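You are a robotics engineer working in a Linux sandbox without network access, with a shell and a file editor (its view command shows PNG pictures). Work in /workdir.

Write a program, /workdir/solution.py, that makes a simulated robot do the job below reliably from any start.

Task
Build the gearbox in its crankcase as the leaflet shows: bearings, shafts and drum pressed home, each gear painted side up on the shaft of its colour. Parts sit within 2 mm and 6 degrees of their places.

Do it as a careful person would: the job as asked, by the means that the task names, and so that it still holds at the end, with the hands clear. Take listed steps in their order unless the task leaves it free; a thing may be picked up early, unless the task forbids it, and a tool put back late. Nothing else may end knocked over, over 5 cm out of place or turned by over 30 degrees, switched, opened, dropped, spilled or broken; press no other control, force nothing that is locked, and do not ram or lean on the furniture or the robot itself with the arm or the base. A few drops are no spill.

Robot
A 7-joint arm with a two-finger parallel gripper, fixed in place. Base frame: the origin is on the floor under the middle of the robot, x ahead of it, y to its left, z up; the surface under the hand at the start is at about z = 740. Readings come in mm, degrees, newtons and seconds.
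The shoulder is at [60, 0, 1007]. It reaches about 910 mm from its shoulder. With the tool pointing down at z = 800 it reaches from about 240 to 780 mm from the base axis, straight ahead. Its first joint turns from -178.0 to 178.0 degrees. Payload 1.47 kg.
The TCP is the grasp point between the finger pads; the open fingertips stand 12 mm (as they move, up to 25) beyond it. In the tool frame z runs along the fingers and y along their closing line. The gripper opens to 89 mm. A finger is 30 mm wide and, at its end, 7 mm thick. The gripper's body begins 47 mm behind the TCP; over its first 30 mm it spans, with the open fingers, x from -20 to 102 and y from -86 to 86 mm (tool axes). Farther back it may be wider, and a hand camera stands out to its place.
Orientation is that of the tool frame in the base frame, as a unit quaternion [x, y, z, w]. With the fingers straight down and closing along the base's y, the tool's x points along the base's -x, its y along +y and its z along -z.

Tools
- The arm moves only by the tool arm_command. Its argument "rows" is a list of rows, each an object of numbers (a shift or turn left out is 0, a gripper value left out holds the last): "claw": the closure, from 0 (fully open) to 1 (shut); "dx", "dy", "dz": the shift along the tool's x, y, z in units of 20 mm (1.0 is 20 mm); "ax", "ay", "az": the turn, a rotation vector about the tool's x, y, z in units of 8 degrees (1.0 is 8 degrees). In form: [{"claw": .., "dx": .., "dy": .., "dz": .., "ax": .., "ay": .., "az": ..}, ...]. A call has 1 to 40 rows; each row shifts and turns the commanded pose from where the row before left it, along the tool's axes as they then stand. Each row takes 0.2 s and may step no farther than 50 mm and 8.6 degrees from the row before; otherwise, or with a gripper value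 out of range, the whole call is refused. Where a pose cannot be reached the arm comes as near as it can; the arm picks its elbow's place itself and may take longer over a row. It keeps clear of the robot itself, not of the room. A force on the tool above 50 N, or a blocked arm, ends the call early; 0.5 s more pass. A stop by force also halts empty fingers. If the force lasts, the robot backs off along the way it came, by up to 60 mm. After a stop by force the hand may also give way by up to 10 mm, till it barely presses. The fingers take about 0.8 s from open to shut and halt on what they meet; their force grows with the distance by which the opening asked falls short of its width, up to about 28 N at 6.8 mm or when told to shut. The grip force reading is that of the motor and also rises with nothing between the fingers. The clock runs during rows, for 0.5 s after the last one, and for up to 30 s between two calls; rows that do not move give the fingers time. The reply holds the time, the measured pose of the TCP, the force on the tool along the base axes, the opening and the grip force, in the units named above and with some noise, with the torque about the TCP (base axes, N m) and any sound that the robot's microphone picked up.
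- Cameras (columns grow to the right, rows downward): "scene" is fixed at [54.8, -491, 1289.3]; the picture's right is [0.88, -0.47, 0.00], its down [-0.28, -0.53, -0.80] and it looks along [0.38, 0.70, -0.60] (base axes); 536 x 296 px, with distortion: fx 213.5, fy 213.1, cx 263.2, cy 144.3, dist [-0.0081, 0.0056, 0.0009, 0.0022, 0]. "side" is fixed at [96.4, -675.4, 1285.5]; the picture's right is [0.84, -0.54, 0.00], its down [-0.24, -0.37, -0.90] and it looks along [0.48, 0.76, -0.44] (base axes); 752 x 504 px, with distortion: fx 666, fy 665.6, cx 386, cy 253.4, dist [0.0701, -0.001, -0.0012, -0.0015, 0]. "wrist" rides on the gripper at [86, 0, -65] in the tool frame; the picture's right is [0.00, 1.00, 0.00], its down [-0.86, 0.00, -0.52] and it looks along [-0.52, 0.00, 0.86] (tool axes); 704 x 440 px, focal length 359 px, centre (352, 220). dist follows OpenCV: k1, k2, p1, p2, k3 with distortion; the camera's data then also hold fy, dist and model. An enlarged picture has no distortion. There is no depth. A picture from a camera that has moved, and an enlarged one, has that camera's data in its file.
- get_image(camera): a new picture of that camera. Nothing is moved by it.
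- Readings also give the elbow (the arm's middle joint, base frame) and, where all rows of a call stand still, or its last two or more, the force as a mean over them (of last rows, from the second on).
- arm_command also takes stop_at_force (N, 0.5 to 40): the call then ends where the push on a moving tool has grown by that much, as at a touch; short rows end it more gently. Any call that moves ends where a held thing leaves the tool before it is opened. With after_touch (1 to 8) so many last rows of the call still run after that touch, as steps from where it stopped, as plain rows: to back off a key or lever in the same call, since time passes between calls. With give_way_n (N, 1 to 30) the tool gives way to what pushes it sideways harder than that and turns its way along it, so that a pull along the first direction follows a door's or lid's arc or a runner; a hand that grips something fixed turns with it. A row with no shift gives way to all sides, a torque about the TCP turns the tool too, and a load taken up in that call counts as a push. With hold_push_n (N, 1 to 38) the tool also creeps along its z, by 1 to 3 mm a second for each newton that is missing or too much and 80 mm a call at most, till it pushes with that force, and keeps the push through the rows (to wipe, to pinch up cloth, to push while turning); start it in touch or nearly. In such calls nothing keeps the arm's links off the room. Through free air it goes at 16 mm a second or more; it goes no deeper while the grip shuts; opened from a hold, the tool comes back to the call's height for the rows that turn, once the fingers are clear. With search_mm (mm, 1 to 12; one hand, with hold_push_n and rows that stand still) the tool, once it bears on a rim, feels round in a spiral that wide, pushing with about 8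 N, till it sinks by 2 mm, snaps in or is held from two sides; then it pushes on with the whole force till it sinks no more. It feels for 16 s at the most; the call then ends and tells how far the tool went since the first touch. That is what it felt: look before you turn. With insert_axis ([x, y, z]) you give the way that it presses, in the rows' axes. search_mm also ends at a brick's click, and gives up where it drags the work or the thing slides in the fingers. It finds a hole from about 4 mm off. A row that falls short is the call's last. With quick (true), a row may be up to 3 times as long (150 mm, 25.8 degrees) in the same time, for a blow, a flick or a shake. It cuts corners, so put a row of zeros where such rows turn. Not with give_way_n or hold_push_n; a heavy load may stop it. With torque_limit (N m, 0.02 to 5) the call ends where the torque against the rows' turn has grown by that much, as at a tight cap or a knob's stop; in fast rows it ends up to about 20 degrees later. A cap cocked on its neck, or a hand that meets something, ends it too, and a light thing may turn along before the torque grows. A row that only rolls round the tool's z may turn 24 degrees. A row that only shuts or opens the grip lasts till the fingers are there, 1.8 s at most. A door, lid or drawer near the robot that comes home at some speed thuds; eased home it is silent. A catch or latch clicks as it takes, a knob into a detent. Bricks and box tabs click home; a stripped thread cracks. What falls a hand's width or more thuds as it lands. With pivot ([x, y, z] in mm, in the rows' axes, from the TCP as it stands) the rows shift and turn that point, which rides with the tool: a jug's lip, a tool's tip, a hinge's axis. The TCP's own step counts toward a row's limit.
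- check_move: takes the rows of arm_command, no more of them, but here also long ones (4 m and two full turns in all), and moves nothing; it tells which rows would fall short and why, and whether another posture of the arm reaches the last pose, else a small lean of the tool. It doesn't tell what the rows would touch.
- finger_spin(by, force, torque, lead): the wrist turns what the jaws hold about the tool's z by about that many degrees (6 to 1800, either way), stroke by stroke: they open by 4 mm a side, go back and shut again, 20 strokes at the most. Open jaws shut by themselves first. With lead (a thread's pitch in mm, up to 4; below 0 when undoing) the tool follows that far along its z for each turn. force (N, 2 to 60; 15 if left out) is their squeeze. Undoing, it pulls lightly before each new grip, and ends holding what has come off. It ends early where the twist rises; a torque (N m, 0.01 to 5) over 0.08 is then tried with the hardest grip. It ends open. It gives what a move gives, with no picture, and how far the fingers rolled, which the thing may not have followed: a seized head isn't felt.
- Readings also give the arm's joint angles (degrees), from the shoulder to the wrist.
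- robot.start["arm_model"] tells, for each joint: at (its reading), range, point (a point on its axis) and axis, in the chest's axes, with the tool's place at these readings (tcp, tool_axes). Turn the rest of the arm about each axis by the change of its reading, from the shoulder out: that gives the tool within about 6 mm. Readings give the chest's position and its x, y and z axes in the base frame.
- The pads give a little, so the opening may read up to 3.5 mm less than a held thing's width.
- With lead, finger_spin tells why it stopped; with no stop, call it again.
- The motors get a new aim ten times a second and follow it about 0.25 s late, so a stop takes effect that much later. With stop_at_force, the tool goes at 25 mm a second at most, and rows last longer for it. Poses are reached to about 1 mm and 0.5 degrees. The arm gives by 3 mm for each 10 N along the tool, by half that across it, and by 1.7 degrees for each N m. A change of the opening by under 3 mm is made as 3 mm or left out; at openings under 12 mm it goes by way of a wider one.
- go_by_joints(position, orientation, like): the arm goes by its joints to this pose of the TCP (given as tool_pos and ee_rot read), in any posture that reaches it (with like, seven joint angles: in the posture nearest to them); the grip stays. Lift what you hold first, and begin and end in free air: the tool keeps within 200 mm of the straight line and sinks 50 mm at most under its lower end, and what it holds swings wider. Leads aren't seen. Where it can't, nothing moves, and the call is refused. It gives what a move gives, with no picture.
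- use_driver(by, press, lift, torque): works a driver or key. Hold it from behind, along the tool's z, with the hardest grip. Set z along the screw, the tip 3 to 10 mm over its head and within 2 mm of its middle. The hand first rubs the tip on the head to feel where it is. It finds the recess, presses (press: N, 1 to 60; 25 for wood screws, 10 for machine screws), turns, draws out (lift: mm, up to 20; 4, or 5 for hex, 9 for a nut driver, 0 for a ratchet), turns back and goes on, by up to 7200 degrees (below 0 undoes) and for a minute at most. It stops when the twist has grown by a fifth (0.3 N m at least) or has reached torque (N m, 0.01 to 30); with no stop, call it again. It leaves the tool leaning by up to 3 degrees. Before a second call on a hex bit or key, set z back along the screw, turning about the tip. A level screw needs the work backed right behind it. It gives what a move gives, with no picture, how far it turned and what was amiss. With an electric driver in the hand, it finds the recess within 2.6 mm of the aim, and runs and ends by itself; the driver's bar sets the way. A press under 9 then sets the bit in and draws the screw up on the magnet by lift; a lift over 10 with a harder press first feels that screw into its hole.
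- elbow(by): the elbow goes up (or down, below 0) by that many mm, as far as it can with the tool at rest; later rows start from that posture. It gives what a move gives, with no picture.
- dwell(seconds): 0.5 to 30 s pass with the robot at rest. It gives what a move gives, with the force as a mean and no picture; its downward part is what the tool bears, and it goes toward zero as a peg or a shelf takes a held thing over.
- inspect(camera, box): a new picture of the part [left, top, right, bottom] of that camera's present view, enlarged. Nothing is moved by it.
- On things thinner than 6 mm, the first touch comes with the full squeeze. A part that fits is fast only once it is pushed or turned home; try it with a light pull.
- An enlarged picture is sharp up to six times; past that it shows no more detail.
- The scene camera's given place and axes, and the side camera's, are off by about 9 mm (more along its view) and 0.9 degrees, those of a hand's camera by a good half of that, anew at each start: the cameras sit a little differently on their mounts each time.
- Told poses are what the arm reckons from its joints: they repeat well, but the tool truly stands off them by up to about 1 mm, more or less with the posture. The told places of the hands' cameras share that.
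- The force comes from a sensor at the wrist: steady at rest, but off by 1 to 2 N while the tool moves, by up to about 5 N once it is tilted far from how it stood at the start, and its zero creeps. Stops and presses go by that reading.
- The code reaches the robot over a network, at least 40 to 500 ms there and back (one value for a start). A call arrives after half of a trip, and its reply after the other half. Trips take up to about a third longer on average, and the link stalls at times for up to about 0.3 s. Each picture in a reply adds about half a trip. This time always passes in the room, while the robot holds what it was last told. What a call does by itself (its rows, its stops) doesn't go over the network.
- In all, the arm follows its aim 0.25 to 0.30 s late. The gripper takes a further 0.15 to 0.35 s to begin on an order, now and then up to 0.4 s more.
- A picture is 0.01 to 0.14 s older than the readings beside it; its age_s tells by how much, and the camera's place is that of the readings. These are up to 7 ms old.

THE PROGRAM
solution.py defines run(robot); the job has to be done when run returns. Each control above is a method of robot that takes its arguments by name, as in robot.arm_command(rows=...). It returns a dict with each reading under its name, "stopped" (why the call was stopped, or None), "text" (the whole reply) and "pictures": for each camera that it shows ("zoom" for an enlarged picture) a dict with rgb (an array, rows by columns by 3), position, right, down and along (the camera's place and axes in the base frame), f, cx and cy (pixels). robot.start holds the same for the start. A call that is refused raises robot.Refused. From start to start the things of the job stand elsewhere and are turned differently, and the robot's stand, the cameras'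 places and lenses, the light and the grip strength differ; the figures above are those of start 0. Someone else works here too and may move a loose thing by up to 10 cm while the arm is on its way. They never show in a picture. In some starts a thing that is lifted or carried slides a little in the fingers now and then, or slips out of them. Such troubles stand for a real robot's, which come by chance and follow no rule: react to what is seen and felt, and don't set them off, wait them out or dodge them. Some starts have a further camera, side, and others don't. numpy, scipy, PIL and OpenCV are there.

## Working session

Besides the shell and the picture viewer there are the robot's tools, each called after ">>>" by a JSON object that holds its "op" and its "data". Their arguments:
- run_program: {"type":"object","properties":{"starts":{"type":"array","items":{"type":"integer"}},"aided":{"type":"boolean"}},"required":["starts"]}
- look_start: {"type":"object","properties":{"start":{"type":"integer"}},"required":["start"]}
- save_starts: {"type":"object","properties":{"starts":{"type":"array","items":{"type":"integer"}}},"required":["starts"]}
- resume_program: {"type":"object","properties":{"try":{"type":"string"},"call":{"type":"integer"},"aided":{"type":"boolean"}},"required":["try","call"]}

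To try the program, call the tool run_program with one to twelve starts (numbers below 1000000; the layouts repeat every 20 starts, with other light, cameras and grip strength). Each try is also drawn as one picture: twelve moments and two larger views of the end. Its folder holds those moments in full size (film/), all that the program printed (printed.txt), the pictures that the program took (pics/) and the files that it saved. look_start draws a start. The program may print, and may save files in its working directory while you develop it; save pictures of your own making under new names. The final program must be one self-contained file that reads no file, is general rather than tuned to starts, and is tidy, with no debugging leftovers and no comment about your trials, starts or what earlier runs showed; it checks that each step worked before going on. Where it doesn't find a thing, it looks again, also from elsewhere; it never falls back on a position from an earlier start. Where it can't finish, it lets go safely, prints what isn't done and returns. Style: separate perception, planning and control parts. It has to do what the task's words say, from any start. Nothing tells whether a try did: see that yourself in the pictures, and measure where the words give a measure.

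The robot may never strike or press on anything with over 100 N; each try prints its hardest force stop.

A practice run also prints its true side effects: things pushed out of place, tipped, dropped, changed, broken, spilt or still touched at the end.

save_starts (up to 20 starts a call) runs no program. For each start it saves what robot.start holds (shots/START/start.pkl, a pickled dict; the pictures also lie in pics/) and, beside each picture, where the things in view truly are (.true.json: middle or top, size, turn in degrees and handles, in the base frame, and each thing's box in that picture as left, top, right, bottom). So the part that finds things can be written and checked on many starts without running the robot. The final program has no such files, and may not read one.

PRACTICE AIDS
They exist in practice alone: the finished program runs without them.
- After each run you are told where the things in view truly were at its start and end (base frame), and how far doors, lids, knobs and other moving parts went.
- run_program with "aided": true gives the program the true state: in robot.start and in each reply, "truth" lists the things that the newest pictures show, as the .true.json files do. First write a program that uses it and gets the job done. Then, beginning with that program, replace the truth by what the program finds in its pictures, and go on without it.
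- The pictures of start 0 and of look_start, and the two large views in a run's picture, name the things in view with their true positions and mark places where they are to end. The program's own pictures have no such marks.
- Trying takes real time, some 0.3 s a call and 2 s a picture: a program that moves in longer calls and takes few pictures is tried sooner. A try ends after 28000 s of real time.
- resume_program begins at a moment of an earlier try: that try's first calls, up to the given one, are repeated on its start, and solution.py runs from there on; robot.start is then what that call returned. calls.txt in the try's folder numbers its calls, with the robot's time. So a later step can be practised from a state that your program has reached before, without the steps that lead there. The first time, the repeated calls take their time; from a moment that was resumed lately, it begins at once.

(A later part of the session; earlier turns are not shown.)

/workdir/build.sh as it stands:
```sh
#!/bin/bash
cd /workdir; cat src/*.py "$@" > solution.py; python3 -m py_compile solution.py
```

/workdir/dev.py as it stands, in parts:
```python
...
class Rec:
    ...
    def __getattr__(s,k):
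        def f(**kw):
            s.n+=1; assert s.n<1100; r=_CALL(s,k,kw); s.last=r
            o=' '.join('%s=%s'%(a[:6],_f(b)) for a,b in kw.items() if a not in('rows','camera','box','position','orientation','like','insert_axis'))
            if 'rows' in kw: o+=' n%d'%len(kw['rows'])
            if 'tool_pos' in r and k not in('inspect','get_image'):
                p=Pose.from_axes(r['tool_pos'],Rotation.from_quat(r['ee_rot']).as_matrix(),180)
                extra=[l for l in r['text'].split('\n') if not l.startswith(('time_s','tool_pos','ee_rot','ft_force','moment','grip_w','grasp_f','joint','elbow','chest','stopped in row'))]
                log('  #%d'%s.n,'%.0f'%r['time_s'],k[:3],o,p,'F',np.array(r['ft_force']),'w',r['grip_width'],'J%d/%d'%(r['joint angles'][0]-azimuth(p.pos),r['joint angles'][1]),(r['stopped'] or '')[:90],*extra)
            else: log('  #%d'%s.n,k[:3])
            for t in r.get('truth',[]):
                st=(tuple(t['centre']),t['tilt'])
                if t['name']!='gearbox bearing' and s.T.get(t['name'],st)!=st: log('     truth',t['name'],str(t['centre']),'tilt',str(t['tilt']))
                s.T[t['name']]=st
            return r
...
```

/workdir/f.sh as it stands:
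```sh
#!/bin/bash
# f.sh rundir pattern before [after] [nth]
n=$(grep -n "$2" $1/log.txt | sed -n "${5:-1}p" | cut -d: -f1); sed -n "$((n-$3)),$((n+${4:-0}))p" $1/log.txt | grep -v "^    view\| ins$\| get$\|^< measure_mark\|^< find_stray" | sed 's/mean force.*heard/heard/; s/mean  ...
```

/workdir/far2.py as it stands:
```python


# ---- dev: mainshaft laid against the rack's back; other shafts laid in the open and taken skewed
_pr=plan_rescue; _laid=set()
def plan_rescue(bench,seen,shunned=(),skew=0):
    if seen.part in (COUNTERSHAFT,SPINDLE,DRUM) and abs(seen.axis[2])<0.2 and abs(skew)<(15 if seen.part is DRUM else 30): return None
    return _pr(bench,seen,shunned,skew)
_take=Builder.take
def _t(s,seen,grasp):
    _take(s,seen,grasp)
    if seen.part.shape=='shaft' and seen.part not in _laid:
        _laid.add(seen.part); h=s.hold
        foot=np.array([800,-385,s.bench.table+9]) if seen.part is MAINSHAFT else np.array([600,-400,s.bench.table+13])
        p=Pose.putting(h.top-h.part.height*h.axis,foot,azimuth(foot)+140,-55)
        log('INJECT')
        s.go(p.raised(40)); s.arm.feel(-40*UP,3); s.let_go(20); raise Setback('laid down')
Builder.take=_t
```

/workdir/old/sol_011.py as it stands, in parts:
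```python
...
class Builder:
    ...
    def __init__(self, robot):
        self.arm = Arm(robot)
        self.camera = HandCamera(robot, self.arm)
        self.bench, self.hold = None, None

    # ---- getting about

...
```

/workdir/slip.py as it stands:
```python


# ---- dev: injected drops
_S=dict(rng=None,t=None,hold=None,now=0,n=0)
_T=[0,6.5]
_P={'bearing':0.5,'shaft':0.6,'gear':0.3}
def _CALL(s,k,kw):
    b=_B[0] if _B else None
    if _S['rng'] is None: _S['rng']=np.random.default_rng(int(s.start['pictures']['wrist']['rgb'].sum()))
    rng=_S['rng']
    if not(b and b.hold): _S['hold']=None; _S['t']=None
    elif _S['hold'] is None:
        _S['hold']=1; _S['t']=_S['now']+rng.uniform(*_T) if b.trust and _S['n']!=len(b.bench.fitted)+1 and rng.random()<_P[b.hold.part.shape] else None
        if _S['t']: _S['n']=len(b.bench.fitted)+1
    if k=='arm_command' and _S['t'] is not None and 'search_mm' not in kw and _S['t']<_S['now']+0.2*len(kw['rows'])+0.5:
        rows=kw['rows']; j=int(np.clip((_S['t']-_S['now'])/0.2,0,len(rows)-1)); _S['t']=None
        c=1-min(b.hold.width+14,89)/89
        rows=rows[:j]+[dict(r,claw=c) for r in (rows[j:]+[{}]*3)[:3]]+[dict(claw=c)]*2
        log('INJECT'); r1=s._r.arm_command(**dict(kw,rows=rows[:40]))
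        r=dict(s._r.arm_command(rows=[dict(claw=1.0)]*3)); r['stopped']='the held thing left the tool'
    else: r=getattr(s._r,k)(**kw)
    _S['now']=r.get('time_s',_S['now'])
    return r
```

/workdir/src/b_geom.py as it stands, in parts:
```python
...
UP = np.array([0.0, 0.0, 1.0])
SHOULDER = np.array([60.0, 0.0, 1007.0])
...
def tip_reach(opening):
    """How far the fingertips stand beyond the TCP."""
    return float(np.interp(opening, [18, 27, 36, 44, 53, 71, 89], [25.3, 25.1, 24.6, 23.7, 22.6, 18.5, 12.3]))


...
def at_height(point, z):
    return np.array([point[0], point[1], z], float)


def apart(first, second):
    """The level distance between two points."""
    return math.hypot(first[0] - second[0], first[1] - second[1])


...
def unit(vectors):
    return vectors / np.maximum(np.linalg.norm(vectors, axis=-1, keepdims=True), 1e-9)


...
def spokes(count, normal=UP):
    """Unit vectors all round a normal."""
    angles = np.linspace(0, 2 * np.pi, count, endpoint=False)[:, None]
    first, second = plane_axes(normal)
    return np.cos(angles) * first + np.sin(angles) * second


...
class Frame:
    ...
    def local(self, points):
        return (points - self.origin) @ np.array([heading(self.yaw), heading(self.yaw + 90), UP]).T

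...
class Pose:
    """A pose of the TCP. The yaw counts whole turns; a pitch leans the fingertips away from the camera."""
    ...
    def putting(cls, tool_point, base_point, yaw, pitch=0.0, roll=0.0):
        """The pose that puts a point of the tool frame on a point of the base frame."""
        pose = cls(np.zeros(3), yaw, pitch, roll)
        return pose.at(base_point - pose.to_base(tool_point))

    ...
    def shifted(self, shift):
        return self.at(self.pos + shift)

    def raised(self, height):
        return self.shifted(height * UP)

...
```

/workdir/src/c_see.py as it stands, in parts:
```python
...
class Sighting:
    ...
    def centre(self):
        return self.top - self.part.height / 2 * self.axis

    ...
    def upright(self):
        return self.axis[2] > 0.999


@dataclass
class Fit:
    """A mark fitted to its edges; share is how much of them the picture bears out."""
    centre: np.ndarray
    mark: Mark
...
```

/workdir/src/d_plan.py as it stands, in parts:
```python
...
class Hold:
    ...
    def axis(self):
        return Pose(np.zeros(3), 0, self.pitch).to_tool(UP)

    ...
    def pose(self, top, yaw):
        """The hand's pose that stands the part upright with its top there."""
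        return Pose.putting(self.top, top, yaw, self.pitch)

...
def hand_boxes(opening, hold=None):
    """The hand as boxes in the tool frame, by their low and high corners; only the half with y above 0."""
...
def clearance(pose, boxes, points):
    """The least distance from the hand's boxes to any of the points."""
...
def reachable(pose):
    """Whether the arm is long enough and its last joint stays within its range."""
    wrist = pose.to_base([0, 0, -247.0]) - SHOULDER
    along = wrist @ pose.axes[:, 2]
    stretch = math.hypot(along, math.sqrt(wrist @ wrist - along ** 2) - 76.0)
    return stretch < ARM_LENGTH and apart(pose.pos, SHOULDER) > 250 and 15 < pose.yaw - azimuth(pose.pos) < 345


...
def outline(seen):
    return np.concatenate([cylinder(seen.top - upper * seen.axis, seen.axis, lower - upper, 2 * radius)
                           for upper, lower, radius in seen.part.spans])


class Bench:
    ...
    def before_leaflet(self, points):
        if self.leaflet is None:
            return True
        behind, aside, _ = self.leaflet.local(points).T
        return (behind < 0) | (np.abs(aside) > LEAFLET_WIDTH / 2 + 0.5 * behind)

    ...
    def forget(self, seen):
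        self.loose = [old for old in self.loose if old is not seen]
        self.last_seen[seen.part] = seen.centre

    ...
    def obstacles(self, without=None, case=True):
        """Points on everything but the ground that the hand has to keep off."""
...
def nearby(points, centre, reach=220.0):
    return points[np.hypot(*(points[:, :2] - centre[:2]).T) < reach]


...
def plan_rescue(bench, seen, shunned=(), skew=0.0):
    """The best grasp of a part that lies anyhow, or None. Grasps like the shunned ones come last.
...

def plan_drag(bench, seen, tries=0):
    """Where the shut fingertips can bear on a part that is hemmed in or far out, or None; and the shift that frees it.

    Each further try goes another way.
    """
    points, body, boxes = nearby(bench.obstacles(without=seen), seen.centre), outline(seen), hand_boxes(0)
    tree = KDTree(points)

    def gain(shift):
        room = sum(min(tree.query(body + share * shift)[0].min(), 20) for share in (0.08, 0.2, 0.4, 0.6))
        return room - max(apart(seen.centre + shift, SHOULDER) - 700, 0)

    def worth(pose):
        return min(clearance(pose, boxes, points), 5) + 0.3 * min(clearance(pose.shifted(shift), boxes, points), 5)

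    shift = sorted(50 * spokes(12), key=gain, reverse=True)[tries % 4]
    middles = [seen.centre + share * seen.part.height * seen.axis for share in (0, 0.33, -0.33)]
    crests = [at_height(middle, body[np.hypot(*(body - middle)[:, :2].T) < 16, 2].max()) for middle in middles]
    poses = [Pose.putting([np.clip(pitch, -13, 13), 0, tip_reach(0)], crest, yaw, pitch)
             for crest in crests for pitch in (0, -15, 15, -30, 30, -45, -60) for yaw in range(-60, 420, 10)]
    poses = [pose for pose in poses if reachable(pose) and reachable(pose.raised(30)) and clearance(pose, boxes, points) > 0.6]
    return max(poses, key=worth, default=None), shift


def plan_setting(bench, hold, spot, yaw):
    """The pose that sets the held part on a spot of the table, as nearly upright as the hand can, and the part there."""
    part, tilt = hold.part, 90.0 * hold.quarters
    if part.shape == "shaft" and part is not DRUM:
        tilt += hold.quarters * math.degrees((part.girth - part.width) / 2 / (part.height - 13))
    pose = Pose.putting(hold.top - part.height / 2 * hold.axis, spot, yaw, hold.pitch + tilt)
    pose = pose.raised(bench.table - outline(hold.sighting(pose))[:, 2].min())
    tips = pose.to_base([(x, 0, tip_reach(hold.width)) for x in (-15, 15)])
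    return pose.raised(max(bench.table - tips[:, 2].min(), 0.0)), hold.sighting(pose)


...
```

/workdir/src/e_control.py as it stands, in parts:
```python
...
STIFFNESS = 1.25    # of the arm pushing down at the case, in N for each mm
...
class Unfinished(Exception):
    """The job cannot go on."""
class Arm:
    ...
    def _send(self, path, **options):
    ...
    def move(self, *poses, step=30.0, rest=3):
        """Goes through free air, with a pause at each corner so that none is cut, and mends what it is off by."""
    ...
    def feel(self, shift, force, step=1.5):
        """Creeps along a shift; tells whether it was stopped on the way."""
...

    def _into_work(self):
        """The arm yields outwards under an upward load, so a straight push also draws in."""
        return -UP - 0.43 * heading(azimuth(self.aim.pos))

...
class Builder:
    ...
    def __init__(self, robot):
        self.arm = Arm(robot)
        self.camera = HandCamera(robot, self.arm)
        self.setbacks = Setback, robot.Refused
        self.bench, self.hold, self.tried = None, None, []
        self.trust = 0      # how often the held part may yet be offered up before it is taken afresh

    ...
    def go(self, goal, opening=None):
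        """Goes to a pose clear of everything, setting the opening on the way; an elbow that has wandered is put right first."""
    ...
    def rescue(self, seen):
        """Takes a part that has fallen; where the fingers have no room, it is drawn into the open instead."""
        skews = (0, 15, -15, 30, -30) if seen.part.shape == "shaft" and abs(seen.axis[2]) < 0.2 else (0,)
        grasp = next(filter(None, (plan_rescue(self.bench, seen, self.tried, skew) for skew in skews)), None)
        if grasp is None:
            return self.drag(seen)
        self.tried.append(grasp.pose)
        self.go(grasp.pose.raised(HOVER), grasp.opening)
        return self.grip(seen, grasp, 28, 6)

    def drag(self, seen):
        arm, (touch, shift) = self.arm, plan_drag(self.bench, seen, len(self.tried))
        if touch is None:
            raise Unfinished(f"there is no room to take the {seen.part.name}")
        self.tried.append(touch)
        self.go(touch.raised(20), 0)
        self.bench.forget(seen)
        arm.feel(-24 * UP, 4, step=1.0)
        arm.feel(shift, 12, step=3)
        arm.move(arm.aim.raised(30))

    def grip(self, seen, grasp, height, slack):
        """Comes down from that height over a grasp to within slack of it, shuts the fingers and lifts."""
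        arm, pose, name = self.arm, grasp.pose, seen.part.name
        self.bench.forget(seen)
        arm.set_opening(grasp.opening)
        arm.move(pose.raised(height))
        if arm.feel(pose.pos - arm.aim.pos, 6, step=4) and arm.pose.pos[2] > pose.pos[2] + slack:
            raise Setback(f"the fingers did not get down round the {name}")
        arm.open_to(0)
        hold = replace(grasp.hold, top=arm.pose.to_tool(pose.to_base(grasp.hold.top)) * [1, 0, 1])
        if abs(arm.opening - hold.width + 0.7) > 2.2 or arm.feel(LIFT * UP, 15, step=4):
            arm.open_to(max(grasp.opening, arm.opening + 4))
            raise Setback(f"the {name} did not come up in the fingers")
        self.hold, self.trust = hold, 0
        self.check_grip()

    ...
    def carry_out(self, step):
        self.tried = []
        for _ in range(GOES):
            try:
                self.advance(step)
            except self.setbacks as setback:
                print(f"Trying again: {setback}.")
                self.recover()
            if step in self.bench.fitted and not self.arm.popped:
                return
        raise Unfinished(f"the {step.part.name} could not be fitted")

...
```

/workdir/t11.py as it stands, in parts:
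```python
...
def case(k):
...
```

```bash
cd /workdir && for s in 141 144; do grep -n "^> drag\|^> grip\|^> park\|heard: [^s]\|RAISED" runs/025_start$s/log.txt | sed -n '4,14p' | sed 's/mean force.*heard/heard/' | cut -c1-170; done; W=140 ./f.sh runs/025_start141 "^> drag" 0 4 1;W=140 ./f.sh runs/025_start141 "^> drag" 0 4 2; W=140 ./f.sh runs/025_start141 "^> drag" 0 4 3;W=140 ./f.sh runs/025_start141 "^> drag" 0 4 4
```

```text
326:> drag  S(mainshaft [780.5,-311.4,747.6] 0.67 ax[-0.15,0.99,-0.06])
355:> drag  S(mainshaft [781.0,-311.3,748.2] 0.76 ax[-0.17,0.99,-0.04])
386:> drag  S(mainshaft [791.7,-309.5,748.1] 0.75 ax[-0.22,0.97,-0.07])
419:> drag  S(mainshaft [789.8,-309.6,747.0] 0.78 ax[-0.21,0.98,-0.06])
453:> drag  S(mainshaft [789.4,-309.9,747.5] 0.76 ax[-0.21,0.98,-0.03])
482:> drag  S(mainshaft [789.5,-310.2,747.4] 0.75 ax[-0.2,0.98,-0.04])
511:> drag  S(mainshaft [790.0,-309.8,746.9] 0.74 ax[-0.21,0.98,-0.06])
541:> drag  S(mainshaft [789.4,-309.8,747.9] 0.74 ax[-0.22,0.98,-0.05])
570:> drag  S(mainshaft [790.2,-310.0,747.3] 0.75 ax[-0.22,0.97,-0.05])
598:> drag  S(mainshaft [789.1,-308.7,748.2] 0.74 ax[-0.2,0.98,-0.04])
631:> drag  S(mainshaft [789.9,-309.1,748.0] 0.77 ax[-0.21,0.98,-0.04])
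322:> drag  S(mainshaft [778.6,-311.9,747.8] 0.56 ax[-0.2,0.98,-0.07])
477:> drag  S(mainshaft [778.3,-310.1,747.4] 0.67 ax[-0.2,0.98,-0.05])
625:> drag  S(mainshaft [778.3,-309.3,747.5] 0.66 ax[-0.2,0.98,-0.06])
766:> drag  S(mainshaft [775.9,-305.2,747.9] 0.68 ax[-0.2,0.98,-0.05])
875:> drag  S(mainshaft [772.6,-306.7,747.6] 0.61 ax[-0.15,0.99,-0.07])
1023:> drag  S(mainshaft [772.5,-306.4,747.8] 0.63 ax[-0.15,0.99,-0.05])
1168:> drag  S(mainshaft [772.6,-306.6,747.3] 0.64 ax[-0.15,0.99,-0.07])
1277:> drag  S(mainshaft [772.3,-302.1,747.0] 0.63 ax[-0.15,0.99,-0.05])
1305:> drag  S(mainshaft [783.4,-299.6,747.1] 0.68 ax[-0.21,0.98,-0.04])
1420:> drag  S(mainshaft [784.8,-299.4,747.6] 0.69 ax[-0.22,0.97,-0.04])
1569:> drag  S(mainshaft [785.4,-299.2,747.1] 0.65 ax[-0.22,0.97,-0.06])
> drag  S(mainshaft [780.5,-311.4,747.6] 0.67 ax[-0.15,0.99,-0.06])
  #175 485  n38 P[480.2,0.7,1019.9][90.2,0,0.3] F [-0.3,-0.1,-0.3] w 88.80 J-73/-27  
  #176 487 go_  P[479.7,-0.1,1020][89.8,-0.1,-0.1] F [-0.1,-0.2,0] w 88.80 J0/-11 
  #177 494  n28 P[784.2,-341.8,807.9][120,-29.9,0.1] F [-0.3,-0.5,-0.2] w 0.00 J7/67  
  #178 500 stop_a=4 n24 P[784.7,-341.6,786.5][120,-29.8,0.2] F [-0.6,-0.1,0.6] w 0.00 J7/70 r 24: TOUCH

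> drag  S(mainshaft [781,-311.3,748.2] 0.76 ax[-0.17,0.99,-0.04])
  #193 564  n40 P[773,-350,803.3][210.1,-60,0] F [-0.2,-0.2,-0.4] w 0.00 J-12/73 
  #194 566  n3 P[773,-350,803.3][210.1,-60,0] F [-0.2,-0.2,-0.2] w 0.00 J-12/73  
  #195 572 stop_a=4 n24 P[772.9,-350.6,783.5][210,-60.1,-0.2] F [-0.3,0.1,0.9] w 0.00 J-12/76 r 24: TOUCH
  #196 576 stop_a=12 n17 P[722.5,-349.7,783.2][210.1,-60,0] F [-0.1,-0.3,-0.2] w 0.00 J-14/63 

> drag  S(mainshaft [791.7,-309.5,748.1] 0.75 ax[-0.22,0.97,-0.07])
  #213 658  n40 P[796.6,-340.5,808.4][180.1,-29.9,-0.1] F [-0.2,-0.1,-0.1] w 0.00 J-1/68  
  #214 660  n1 P[796.6,-340.5,808.7][180.1,-29.9,0] F [-0.2,0,-0.1] w 0.00 J-1/68  
  #215 666 stop_a=4 n24 P[797.2,-340.5,786.8][180.1,-29.9,-0.1] F [-0.3,-0.1,0.6] w 0.00 J-1/70 r 24: TOUCH
  #216 670 stop_a=12 n17 P[796.8,-291.5,787.2][180.1,-29.9,-0.1] F [-0.2,-0.1,-0.2] w 0.00 J0/62 

> drag  S(mainshaft [789.8,-309.6,747] 0.78 ax[-0.21,0.98,-0.06])
  #235 756  n40 P[792.9,-338.3,893.4][130.2,-30.2,0.2] F [-0.5,0.5,1.2] w 0.00 J14/62 
  #236 758  n7 P[794.7,-340.8,806.4][130.2,-30,0.4] F [-0.2,0.1,-0.3] w 0.00 J14/69  
  #237 760  n3 P[794.7,-340.8,806.4][130.2,-30,0.4] F [-0.3,0,-0.2] w 0.00 J14/69  
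  #238 762  n5 P[796.5,-339.5,807.7][129.9,-29.8,-0.3] F [-0.3,0,-0.2] w 0.00 J13/70  
```

```bash
cd /workdir && python3 - <<'E'
p='/workdir/src/d_plan.py'; s=open(p).read()
a=s.index('def plan_drag'); b=s.index('def plan_setting')
s=s[:a]+'''def plan_drags(bench, seen):
    """Ways to draw a part that is hemmed in or far out into the open, the best first.

    Each is a pose at which the shut fingertips bear on the part, and a shift. A lying shaft goes lengthwise, or it would roll.
    """
    points, body, boxes = nearby(bench.obstacles(without=seen), seen.centre), outline(seen), hand_boxes(0)
    tree = KDTree(points)

    def gain(shift):
        space = sum(min(tree.query(body + share * shift)[0].min(), 20) for share in (0.1, 0.3, 0.6, 1.0))
        return space - 0.5 * max(apart(seen.centre + shift, SHOULDER) - 700, 0)

    def room(pose, shift):
        way = [pose.shifted(share * shift) for share in np.linspace(0, 1, 6)]
        return min(clearance(step, boxes, points) for step in way) * all(reachable(step.raised(30)) for step in way)

    middles = [seen.centre + share * seen.part.height * seen.axis for share in ((0, 0.33, -0.33) if seen.lying else (0,))]
    crests = [at_height(middle, body[np.hypot(*(body - middle)[:, :2].T) < 16, 2].max()) for middle in middles]
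    poses = [Pose.putting([np.clip(pitch, -13, 13), 0, tip_reach(0)], crest, yaw, pitch)
             for crest in crests for pitch in (0, -15, 15, -30, 30, -45, -60) for yaw in range(-60, 420, 10)]
    poses = [pose for pose in poses if reachable(pose) and clearance(pose, boxes, points) > 1.0]
    ways = [sign * unit(at_height(seen.axis, 0)) for sign in (1, -1)] if seen.lying else spokes(8)
    for shift in sorted((length * way for way in ways for length in (50, 25)), key=gain, reverse=True):
        touch = max(poses, key=lambda pose: min(room(pose, shift), 8), default=None)
        if touch and room(touch, shift) > 1.0 and np.all(bench.before_leaflet(body + shift)):
            yield touch, shift


'''+s[b:]
open(p,'w').write(s)
p='/workdir/src/c_see.py'; s=open(p).read()
s=s.replace('''        return self.axis[2] > 0.999
''','''        return self.axis[2] > 0.999

    @property
    def lying(self):
        """Whether it is a shaft on its side."""
        return self.part.shape == "shaft" and abs(self.axis[2]) < 0.3
''')
open(p,'w').write(s)
p='/workdir/src/e_control.py'; s=open(p).read()
s=s.replace('if seen.part.shape == "shaft" and abs(seen.axis[2]) < 0.2 else (0,)','if seen.lying else (0,)')
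a=s.index('    def drag('); b=s.index('    def grip(')
s=s[:a]+'''    def drag(self, seen):
        """Draws a part along under the fingertips; one that has not yielded is drawn another way."""
        arm, failures = self.arm, sum(apart(seen.centre, place) < 8 for place in self.dragged)
        touch, shift = next(itertools.islice(plan_drags(self.bench, seen), failures, None), (None, None))
        if touch is None:
            raise Unfinished(f"there is no room to take the {seen.part.name}")
        self.dragged.append(seen.centre)
        self.go(touch.raised(20), 0)
        self.bench.forget(seen)
        if arm.feel(-28 * UP, 4, step=1.0):
            arm.bear_down(5)
            arm.feel(shift, 12, step=3)
        arm.move(arm.aim.raised(34))

'''+s[b:]
s=s.replace('''    def _into_work(self):''','''    def bear_down(self, force):
        """Pushes on what the hand touches by about so much more."""
        self._send([self.aim.shifted(force / STIFFNESS * self._into_work())] * 3)

    def _into_work(self):''')
s=s.replace('''        self.bench, self.hold, self.tried = None, None, []
''','''        self.bench, self.hold = None, None
        self.tried, self.dragged = [], []       # in this step: the grasps of a fallen part, and where it was dragged from
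''')
s=s.replace('''        self.trust = 0      # how''','''        self.trust = 0                          # how''')
s=s.replace('''        self.tried = []
''','''        self.tried, self.dragged = [], []
''')
open(p,'w').write(s)
E
cat > t13.py <<'E'
exec(open('t11.py').read().split("def one(k):\n    b,seen")[0])
def one(k):
    b,seen=case(k); t0=time.time(); out=[k,seen.centre.round()[:2]]
    for _ in range(4):
        for skew in (0,15,-15,30,-30):
            g=plan_rescue(b,seen,(),skew)
            if g: return out+['G',skew,round(time.time()-t0)]
        d=next(plan_drags(b,seen),None)
        if not d: return out+['X']
        out+=[d[0].angles[:2].round(),d[1].round()[:2]]; seen.top=seen.top+d[1]
    return out+['loop']
with Pool(2) as p:
    for o in p.map(one,(0,1,2,22,40,58),1): print(*o)
E
python3 t13.py
```

```text
0 [ 781. -113.] [150. -45.] [-20.  46.] G 0 7
1 [799. -54.] X
2 [ 777. -310.] [130. -30.] [  4. -25.] [190. -60.] [  9. -49.] G 30 13
22 [ 836. -279.] [150. -30.] [-19. -46.] [150. -30.] [10. 23.] [150. -30.] [-10. -23.] [150. -30.] [10. 23.] loop
40 [ 813. -129.] X
58 [ 803. -320.] [160. -30.] [13. 48.] G -15 9
```

```bash
cd /workdir && cat > t14.py <<'E'
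exec(open('t11.py').read().split("def one(k):\n    b,seen")[0])
for k in (1,40):
    b,seen=case(k); points=nearby(b.obstacles(without=seen),seen.centre); body=outline(seen); boxes=hand_boxes(0)
    print(k,b.leaflet.local(np.array([seen.top,seen.top-seen.part.height*seen.axis])).round(),b.rack.local(np.array([seen.top,seen.top-seen.part.height*seen.axis])).round())
    for share in (0,.33,-.33,.45,-.45):
        c=seen.centre+share*seen.part.height*seen.axis+8*UP
        ps=[Pose.putting([np.clip(p,-13,13),0,tip_reach(0)],c,y,p) for p in (0,-15,15,-30,30,-45,-60) for y in range(-60,420,10)]
        ps=[p for p in ps if reachable(p) and clearance(p,boxes,points)>1]
        print(share,len(ps),[[ (round(max([min(clearance(p.shifted(s*t*seen.axis*[1,1,0]),boxes,points) for t in (0,.3,.6,1)) for p in ps],default=0),1),bool(np.all(b.before_leaflet(body+s*seen.axis))))] for s in (50,25,-25,-50)])
E
python3 t14.py
```

```text
1 [[ 111. -249.    4.]
 [  19. -218.   13.]] [[ 96. 108.   4.]
 [ 18. 166.  13.]]
0 2 [[(0.0, False)], [(3.2, False)], [(3.4, False)], [(0.0, False)]]
0.33 0 [[(0, False)], [(0, False)], [(0, False)], [(0, False)]]
-0.33 1 [[(0.0, False)], [(0.0, False)], [(0.0, False)], [(0.0, False)]]
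0.45 0 [[(0, False)], [(0, False)], [(0, False)], [(0, False)]]
-0.45 0 [[(0, False)], [(0, False)], [(0, False)], [(0, False)]]
40 [[  -3. -217.    8.]
 [  75. -276.    8.]] [[ 36.  94.   8.]
 [107.  27.   8.]]
0 2 [[(0.0, True)], [(0.0, True)], [(0.0, True)], [(0.0, True)]]
0.33 0 [[(0, True)], [(0, True)], [(0, True)], [(0, True)]]
-0.33 0 [[(0, True)], [(0, True)], [(0, True)], [(0, True)]]
0.45 0 [[(0, True)], [(0, True)], [(0, True)], [(0, True)]]
-0.45 0 [[(0, True)], [(0, True)], [(0, True)], [(0, True)]]
```

```bash
cd /workdir && python3 - <<'E'
p='/workdir/src/d_plan.py'; s=open(p).read()
s=s.replace('''        if touch and room(touch, shift) > 1.0 and np.all(bench.before_leaflet(body + shift)):
''','''        inward = np.mean(bench.before_leaflet(body + shift)) >= np.mean(bench.before_leaflet(body))
        if touch and room(touch, shift) > 1.0 and inward:
''').replace('inward = np.mean','spares_leaflet = np.mean').replace('> 1.0 and inward:','> 1.0 and spares_leaflet:')
open(p,'w').write(s)
E
python3 t13.py | head -2; sed -i 's/s.n<1100/s.n<800/' dev.py; ./build.sh dev.py far2.py
```

```text
0 [ 781. -113.] [150. -45.] [-20.  46.] G 0 7
1 [799. -54.] [220. -60.] [-20.  15.] X
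```

>>> {"op": "run_program", "data": {"starts": [141,144]}}

```text
start 141: the program ran to its end; ended at 1576 s after 588 calls; force stops 0; side effects: none; picture: runs/026_start141/film.png
truly, at the start (base frame, mm): biggest yellow-ringed gear middle [690.0, 370.0, 746.0], turned -70.0 degrees; big yellow-ringed gear middle [538.0, 172.0, 746.0], turned -69.0 degrees; small yellow-ringed gear middle [681.0, 265.0, 746.0], turned -81.0 degrees; smallest yellow-ringed gear middle [571.0, 387.0, 746.0], turned -97.0 degrees; small blue-ringed gear middle [636.0, -168.0, 746.0], turned -77.0 degrees; medium blue-ringed gear middle [528.0, 327.0, 746.0], turned -110.0 degrees; big blue-ringed gear middle [656.0, -99.0, 746.0], turned -108.0 degrees; red-ringed gear middle [526.0, -192.0, 746.0], turned -105.0 degrees; gearbox bearing middle [526.0, -116.0, 745.0], turned -59.0 degrees; gearbox bearing middle [605.0, -233.0, 745.0], turned -97.0 degrees; mainshaft middle [740.0, -140.0, 793.0], turned -90.0 degrees; countershaft middle [740.0, -190.0, 787.0], turned -90.0 degrees; kick-start spindle middle [740.0, -240.0, 778.0], turned -90.0 degrees; shift drum middle [740.0, -295.0, 782.0], turned -90.0 degrees
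truly, at the end (base frame, mm): biggest yellow-ringed gear middle [635.0, 37.0, 803.0], turned -45.0 degrees; big yellow-ringed gear middle [635.0, 37.0, 815.0], turned -87.0 degrees; small yellow-ringed gear middle [635.0, 37.0, 827.0], turned -81.0 degrees; smallest yellow-ringed gear middle [635.0, 38.0, 839.0], turned -98.0 degrees; small blue-ringed gear middle [635.0, 75.0, 815.0], turned -75.0 degrees; medium blue-ringed gear middle [635.0, 75.0, 827.0], turned -106.0 degrees; big blue-ringed gear middle [635.0, 75.0, 839.0], turned -107.0 degrees; red-ringed gear middle [635.0, -5.0, 803.0], turned -105.0 degrees; gearbox bearing middle [635.0, 37.0, 790.0], turned -59.0 degrees; gearbox bearing middle [635.0, 75.0, 790.0], turned -97.0 degrees; mainshaft middle [635.0, 75.0, 834.0], turned 69.0 degrees; countershaft middle [635.0, 37.0, 828.0], turned -61.0 degrees; kick-start spindle middle [635.0, -6.0, 819.0], turned -140.0 degrees; shift drum middle [643.0, 121.0, 823.0], turned -139.0 degrees
Trying again: laid down.
Trying again: laid down.
Trying again: laid down.
Trying again: laid down.
The gearbox is built.

start 144: the program ran to its end; ended at 1642 s after 659 calls; force stops 0; side effects: none; picture: runs/026_start144/film.png
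truly, at the start (base frame, mm): biggest yellow-ringed gear middle [702.0, 347.0, 746.0], turned -76.0 degrees; big yellow-ringed gear middle [498.0, 120.0, 746.0], turned -108.0 degrees; small yellow-ringed gear middle [618.0, 224.0, 746.0], turned -105.0 degrees; smallest yellow-ringed gear middle [567.0, 437.0, 746.0], turned -91.0 degrees; small blue-ringed gear middle [626.0, -158.0, 746.0], turned -81.0 degrees; medium blue-ringed gear middle [540.0, 197.0, 746.0], turned -81.0 degrees; big blue-ringed gear middle [532.0, -68.0, 746.0], turned -113.0 degrees; red-ringed gear middle [661.0, -318.0, 746.0], turned -109.0 degrees; gearbox bearing middle [682.0, -106.0, 745.0], turned -118.0 degrees; gearbox bearing middle [584.0, -211.0, 745.0], turned -87.0 degrees; mainshaft middle [740.0, -140.0, 793.0], turned -90.0 degrees; countershaft middle [740.0, -190.0, 787.0], turned -90.0 degrees; kick-start spindle middle [740.0, -240.0, 778.0], turned -90.0 degrees; shift drum middle [740.0, -295.0, 782.0], turned -90.0 degrees
truly, at the end (base frame, mm): biggest yellow-ringed gear middle [635.0, 38.0, 803.0], turned -44.0 degrees; big yellow-ringed gear middle [635.0, 38.0, 815.0], turned -144.0 degrees; small yellow-ringed gear middle [635.0, 38.0, 827.0], turned -105.0 degrees; smallest yellow-ringed gear middle [635.0, 37.0, 839.0], turned -91.0 degrees; small blue-ringed gear middle [635.0, 75.0, 815.0], turned -78.0 degrees; medium blue-ringed gear middle [635.0, 75.0, 827.0], turned -81.0 degrees; big blue-ringed gear middle [635.0, 75.0, 839.0], turned -101.0 degrees; red-ringed gear middle [635.0, -5.0, 803.0], turned -92.0 degrees; gearbox bearing middle [635.0, 75.0, 790.0], turned 25.0 degrees; gearbox bearing middle [635.0, 37.0, 790.0], turned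 -87.0 degrees; mainshaft middle [635.0, 75.0, 834.0], turned 101.0 degrees; countershaft middle [635.0, 38.0, 828.0], turned -30.0 degrees; kick-start spindle middle [635.0, -5.0, 819.0], turned 23.0 degrees; shift drum middle [643.0, 121.0, 823.0], turned -166.0 degrees
Trying again: laid down.
Trying again: laid down.
Trying again: laid down.
Trying again: laid down.
The gearbox is built.
```

```bash
cd /workdir && ./sum.sh runs/026_* | cut -c1-330; cp -r src old/src_026
```

```text
== runs/026_start141
   mainshaft>blue  INJ HUNT X[778,-313,748] 0.67 ax[-0.14,0.99,-0.04] TS X[529,-189,753] 0.44 ax[0.12,0.02,0.99] TS X[779,-314,746] 0.75 ax[-0.15,0.99,-0.06] RESCUE DRAG HUNT X[781,-334,747] 0.76 ax[-0.19,0.98,-0.05] RESCUE DRAG HUNT X[789,-380,747] 0.78 ax[-0.21,0.98,-0.05] RESCUE p61.0 PARK p31.9 snap@21.1
   countershaft>yellow  p-2.0 INJ HUNT X[580,-358,748] 0.81 ax[-0.26,0.96,-0.02] RESCUE p91.1 PARK p32.3 search[0.2,-0.5,-6.7] snap@16.0
   kick-start spindle>red  p-4.0 INJ HUNT X[590,-353,748] 0.86 ax[-0.21,0.98,-0.06] RESCUE p93.7 PARK p33.7 snap@12.0
   shift drum>drum  p-10.0 INJ HUNT X[606,-364,756] 0.79 ax[-0.21,0.98,0.02] RESCUE p89.1 PARK p29.5 snap@27.9
   steps 14 searches 5 resets 6 J 170 reach 0
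== runs/026_start144
   mainshaft>blue  INJ HUNT X[778,-311,747] 0.58 ax[-0.16,0.98,-0.06] TS X[574,73,787] 0.41 ax[-0.0,-1.0,-0.01] TS X[778,-311,747] 0.66 ax[-0.17,0.98,-0.07] TS X[579,30,792] 0.46 ax[-0.02,1.0,0.01] RESCUE DRAG HUNT X[784,-334,747] 0.65 ax[-0.2,0.98,-0.05] TS X[579,31,791] 0.45 ax[-0.02,1.0,0.03] TS X[527,-61,767] 0.37 ax[0.07,0.
   countershaft>yellow  p-2.0 INJ HUNT X[586,-357,748] 0.73 ax[-0.24,0.97,-0.05] RESCUE p92.7 PARK p32.3 snap@16.9
   kick-start spindle>red  p-4.0 INJ HUNT X[589,-355,747] 0.83 ax[-0.22,0.97,-0.06] RESCUE p93.6 PARK p33.7 snap@12.7
   shift drum>drum  p-10.0 INJ HUNT X[589,-357,755] 0.75 ax[-0.24,0.97,-0.02] RESCUE p91.4 PARK p29.5 snap@21.0
   steps 14 searches 2 resets 5 J 163 reach 0
```

```bash
cd /workdir && sed -i 's/s.n<800/s.n<1100/' dev.py; ./build.sh dev.py slip.py
```

```text
(no output)
```

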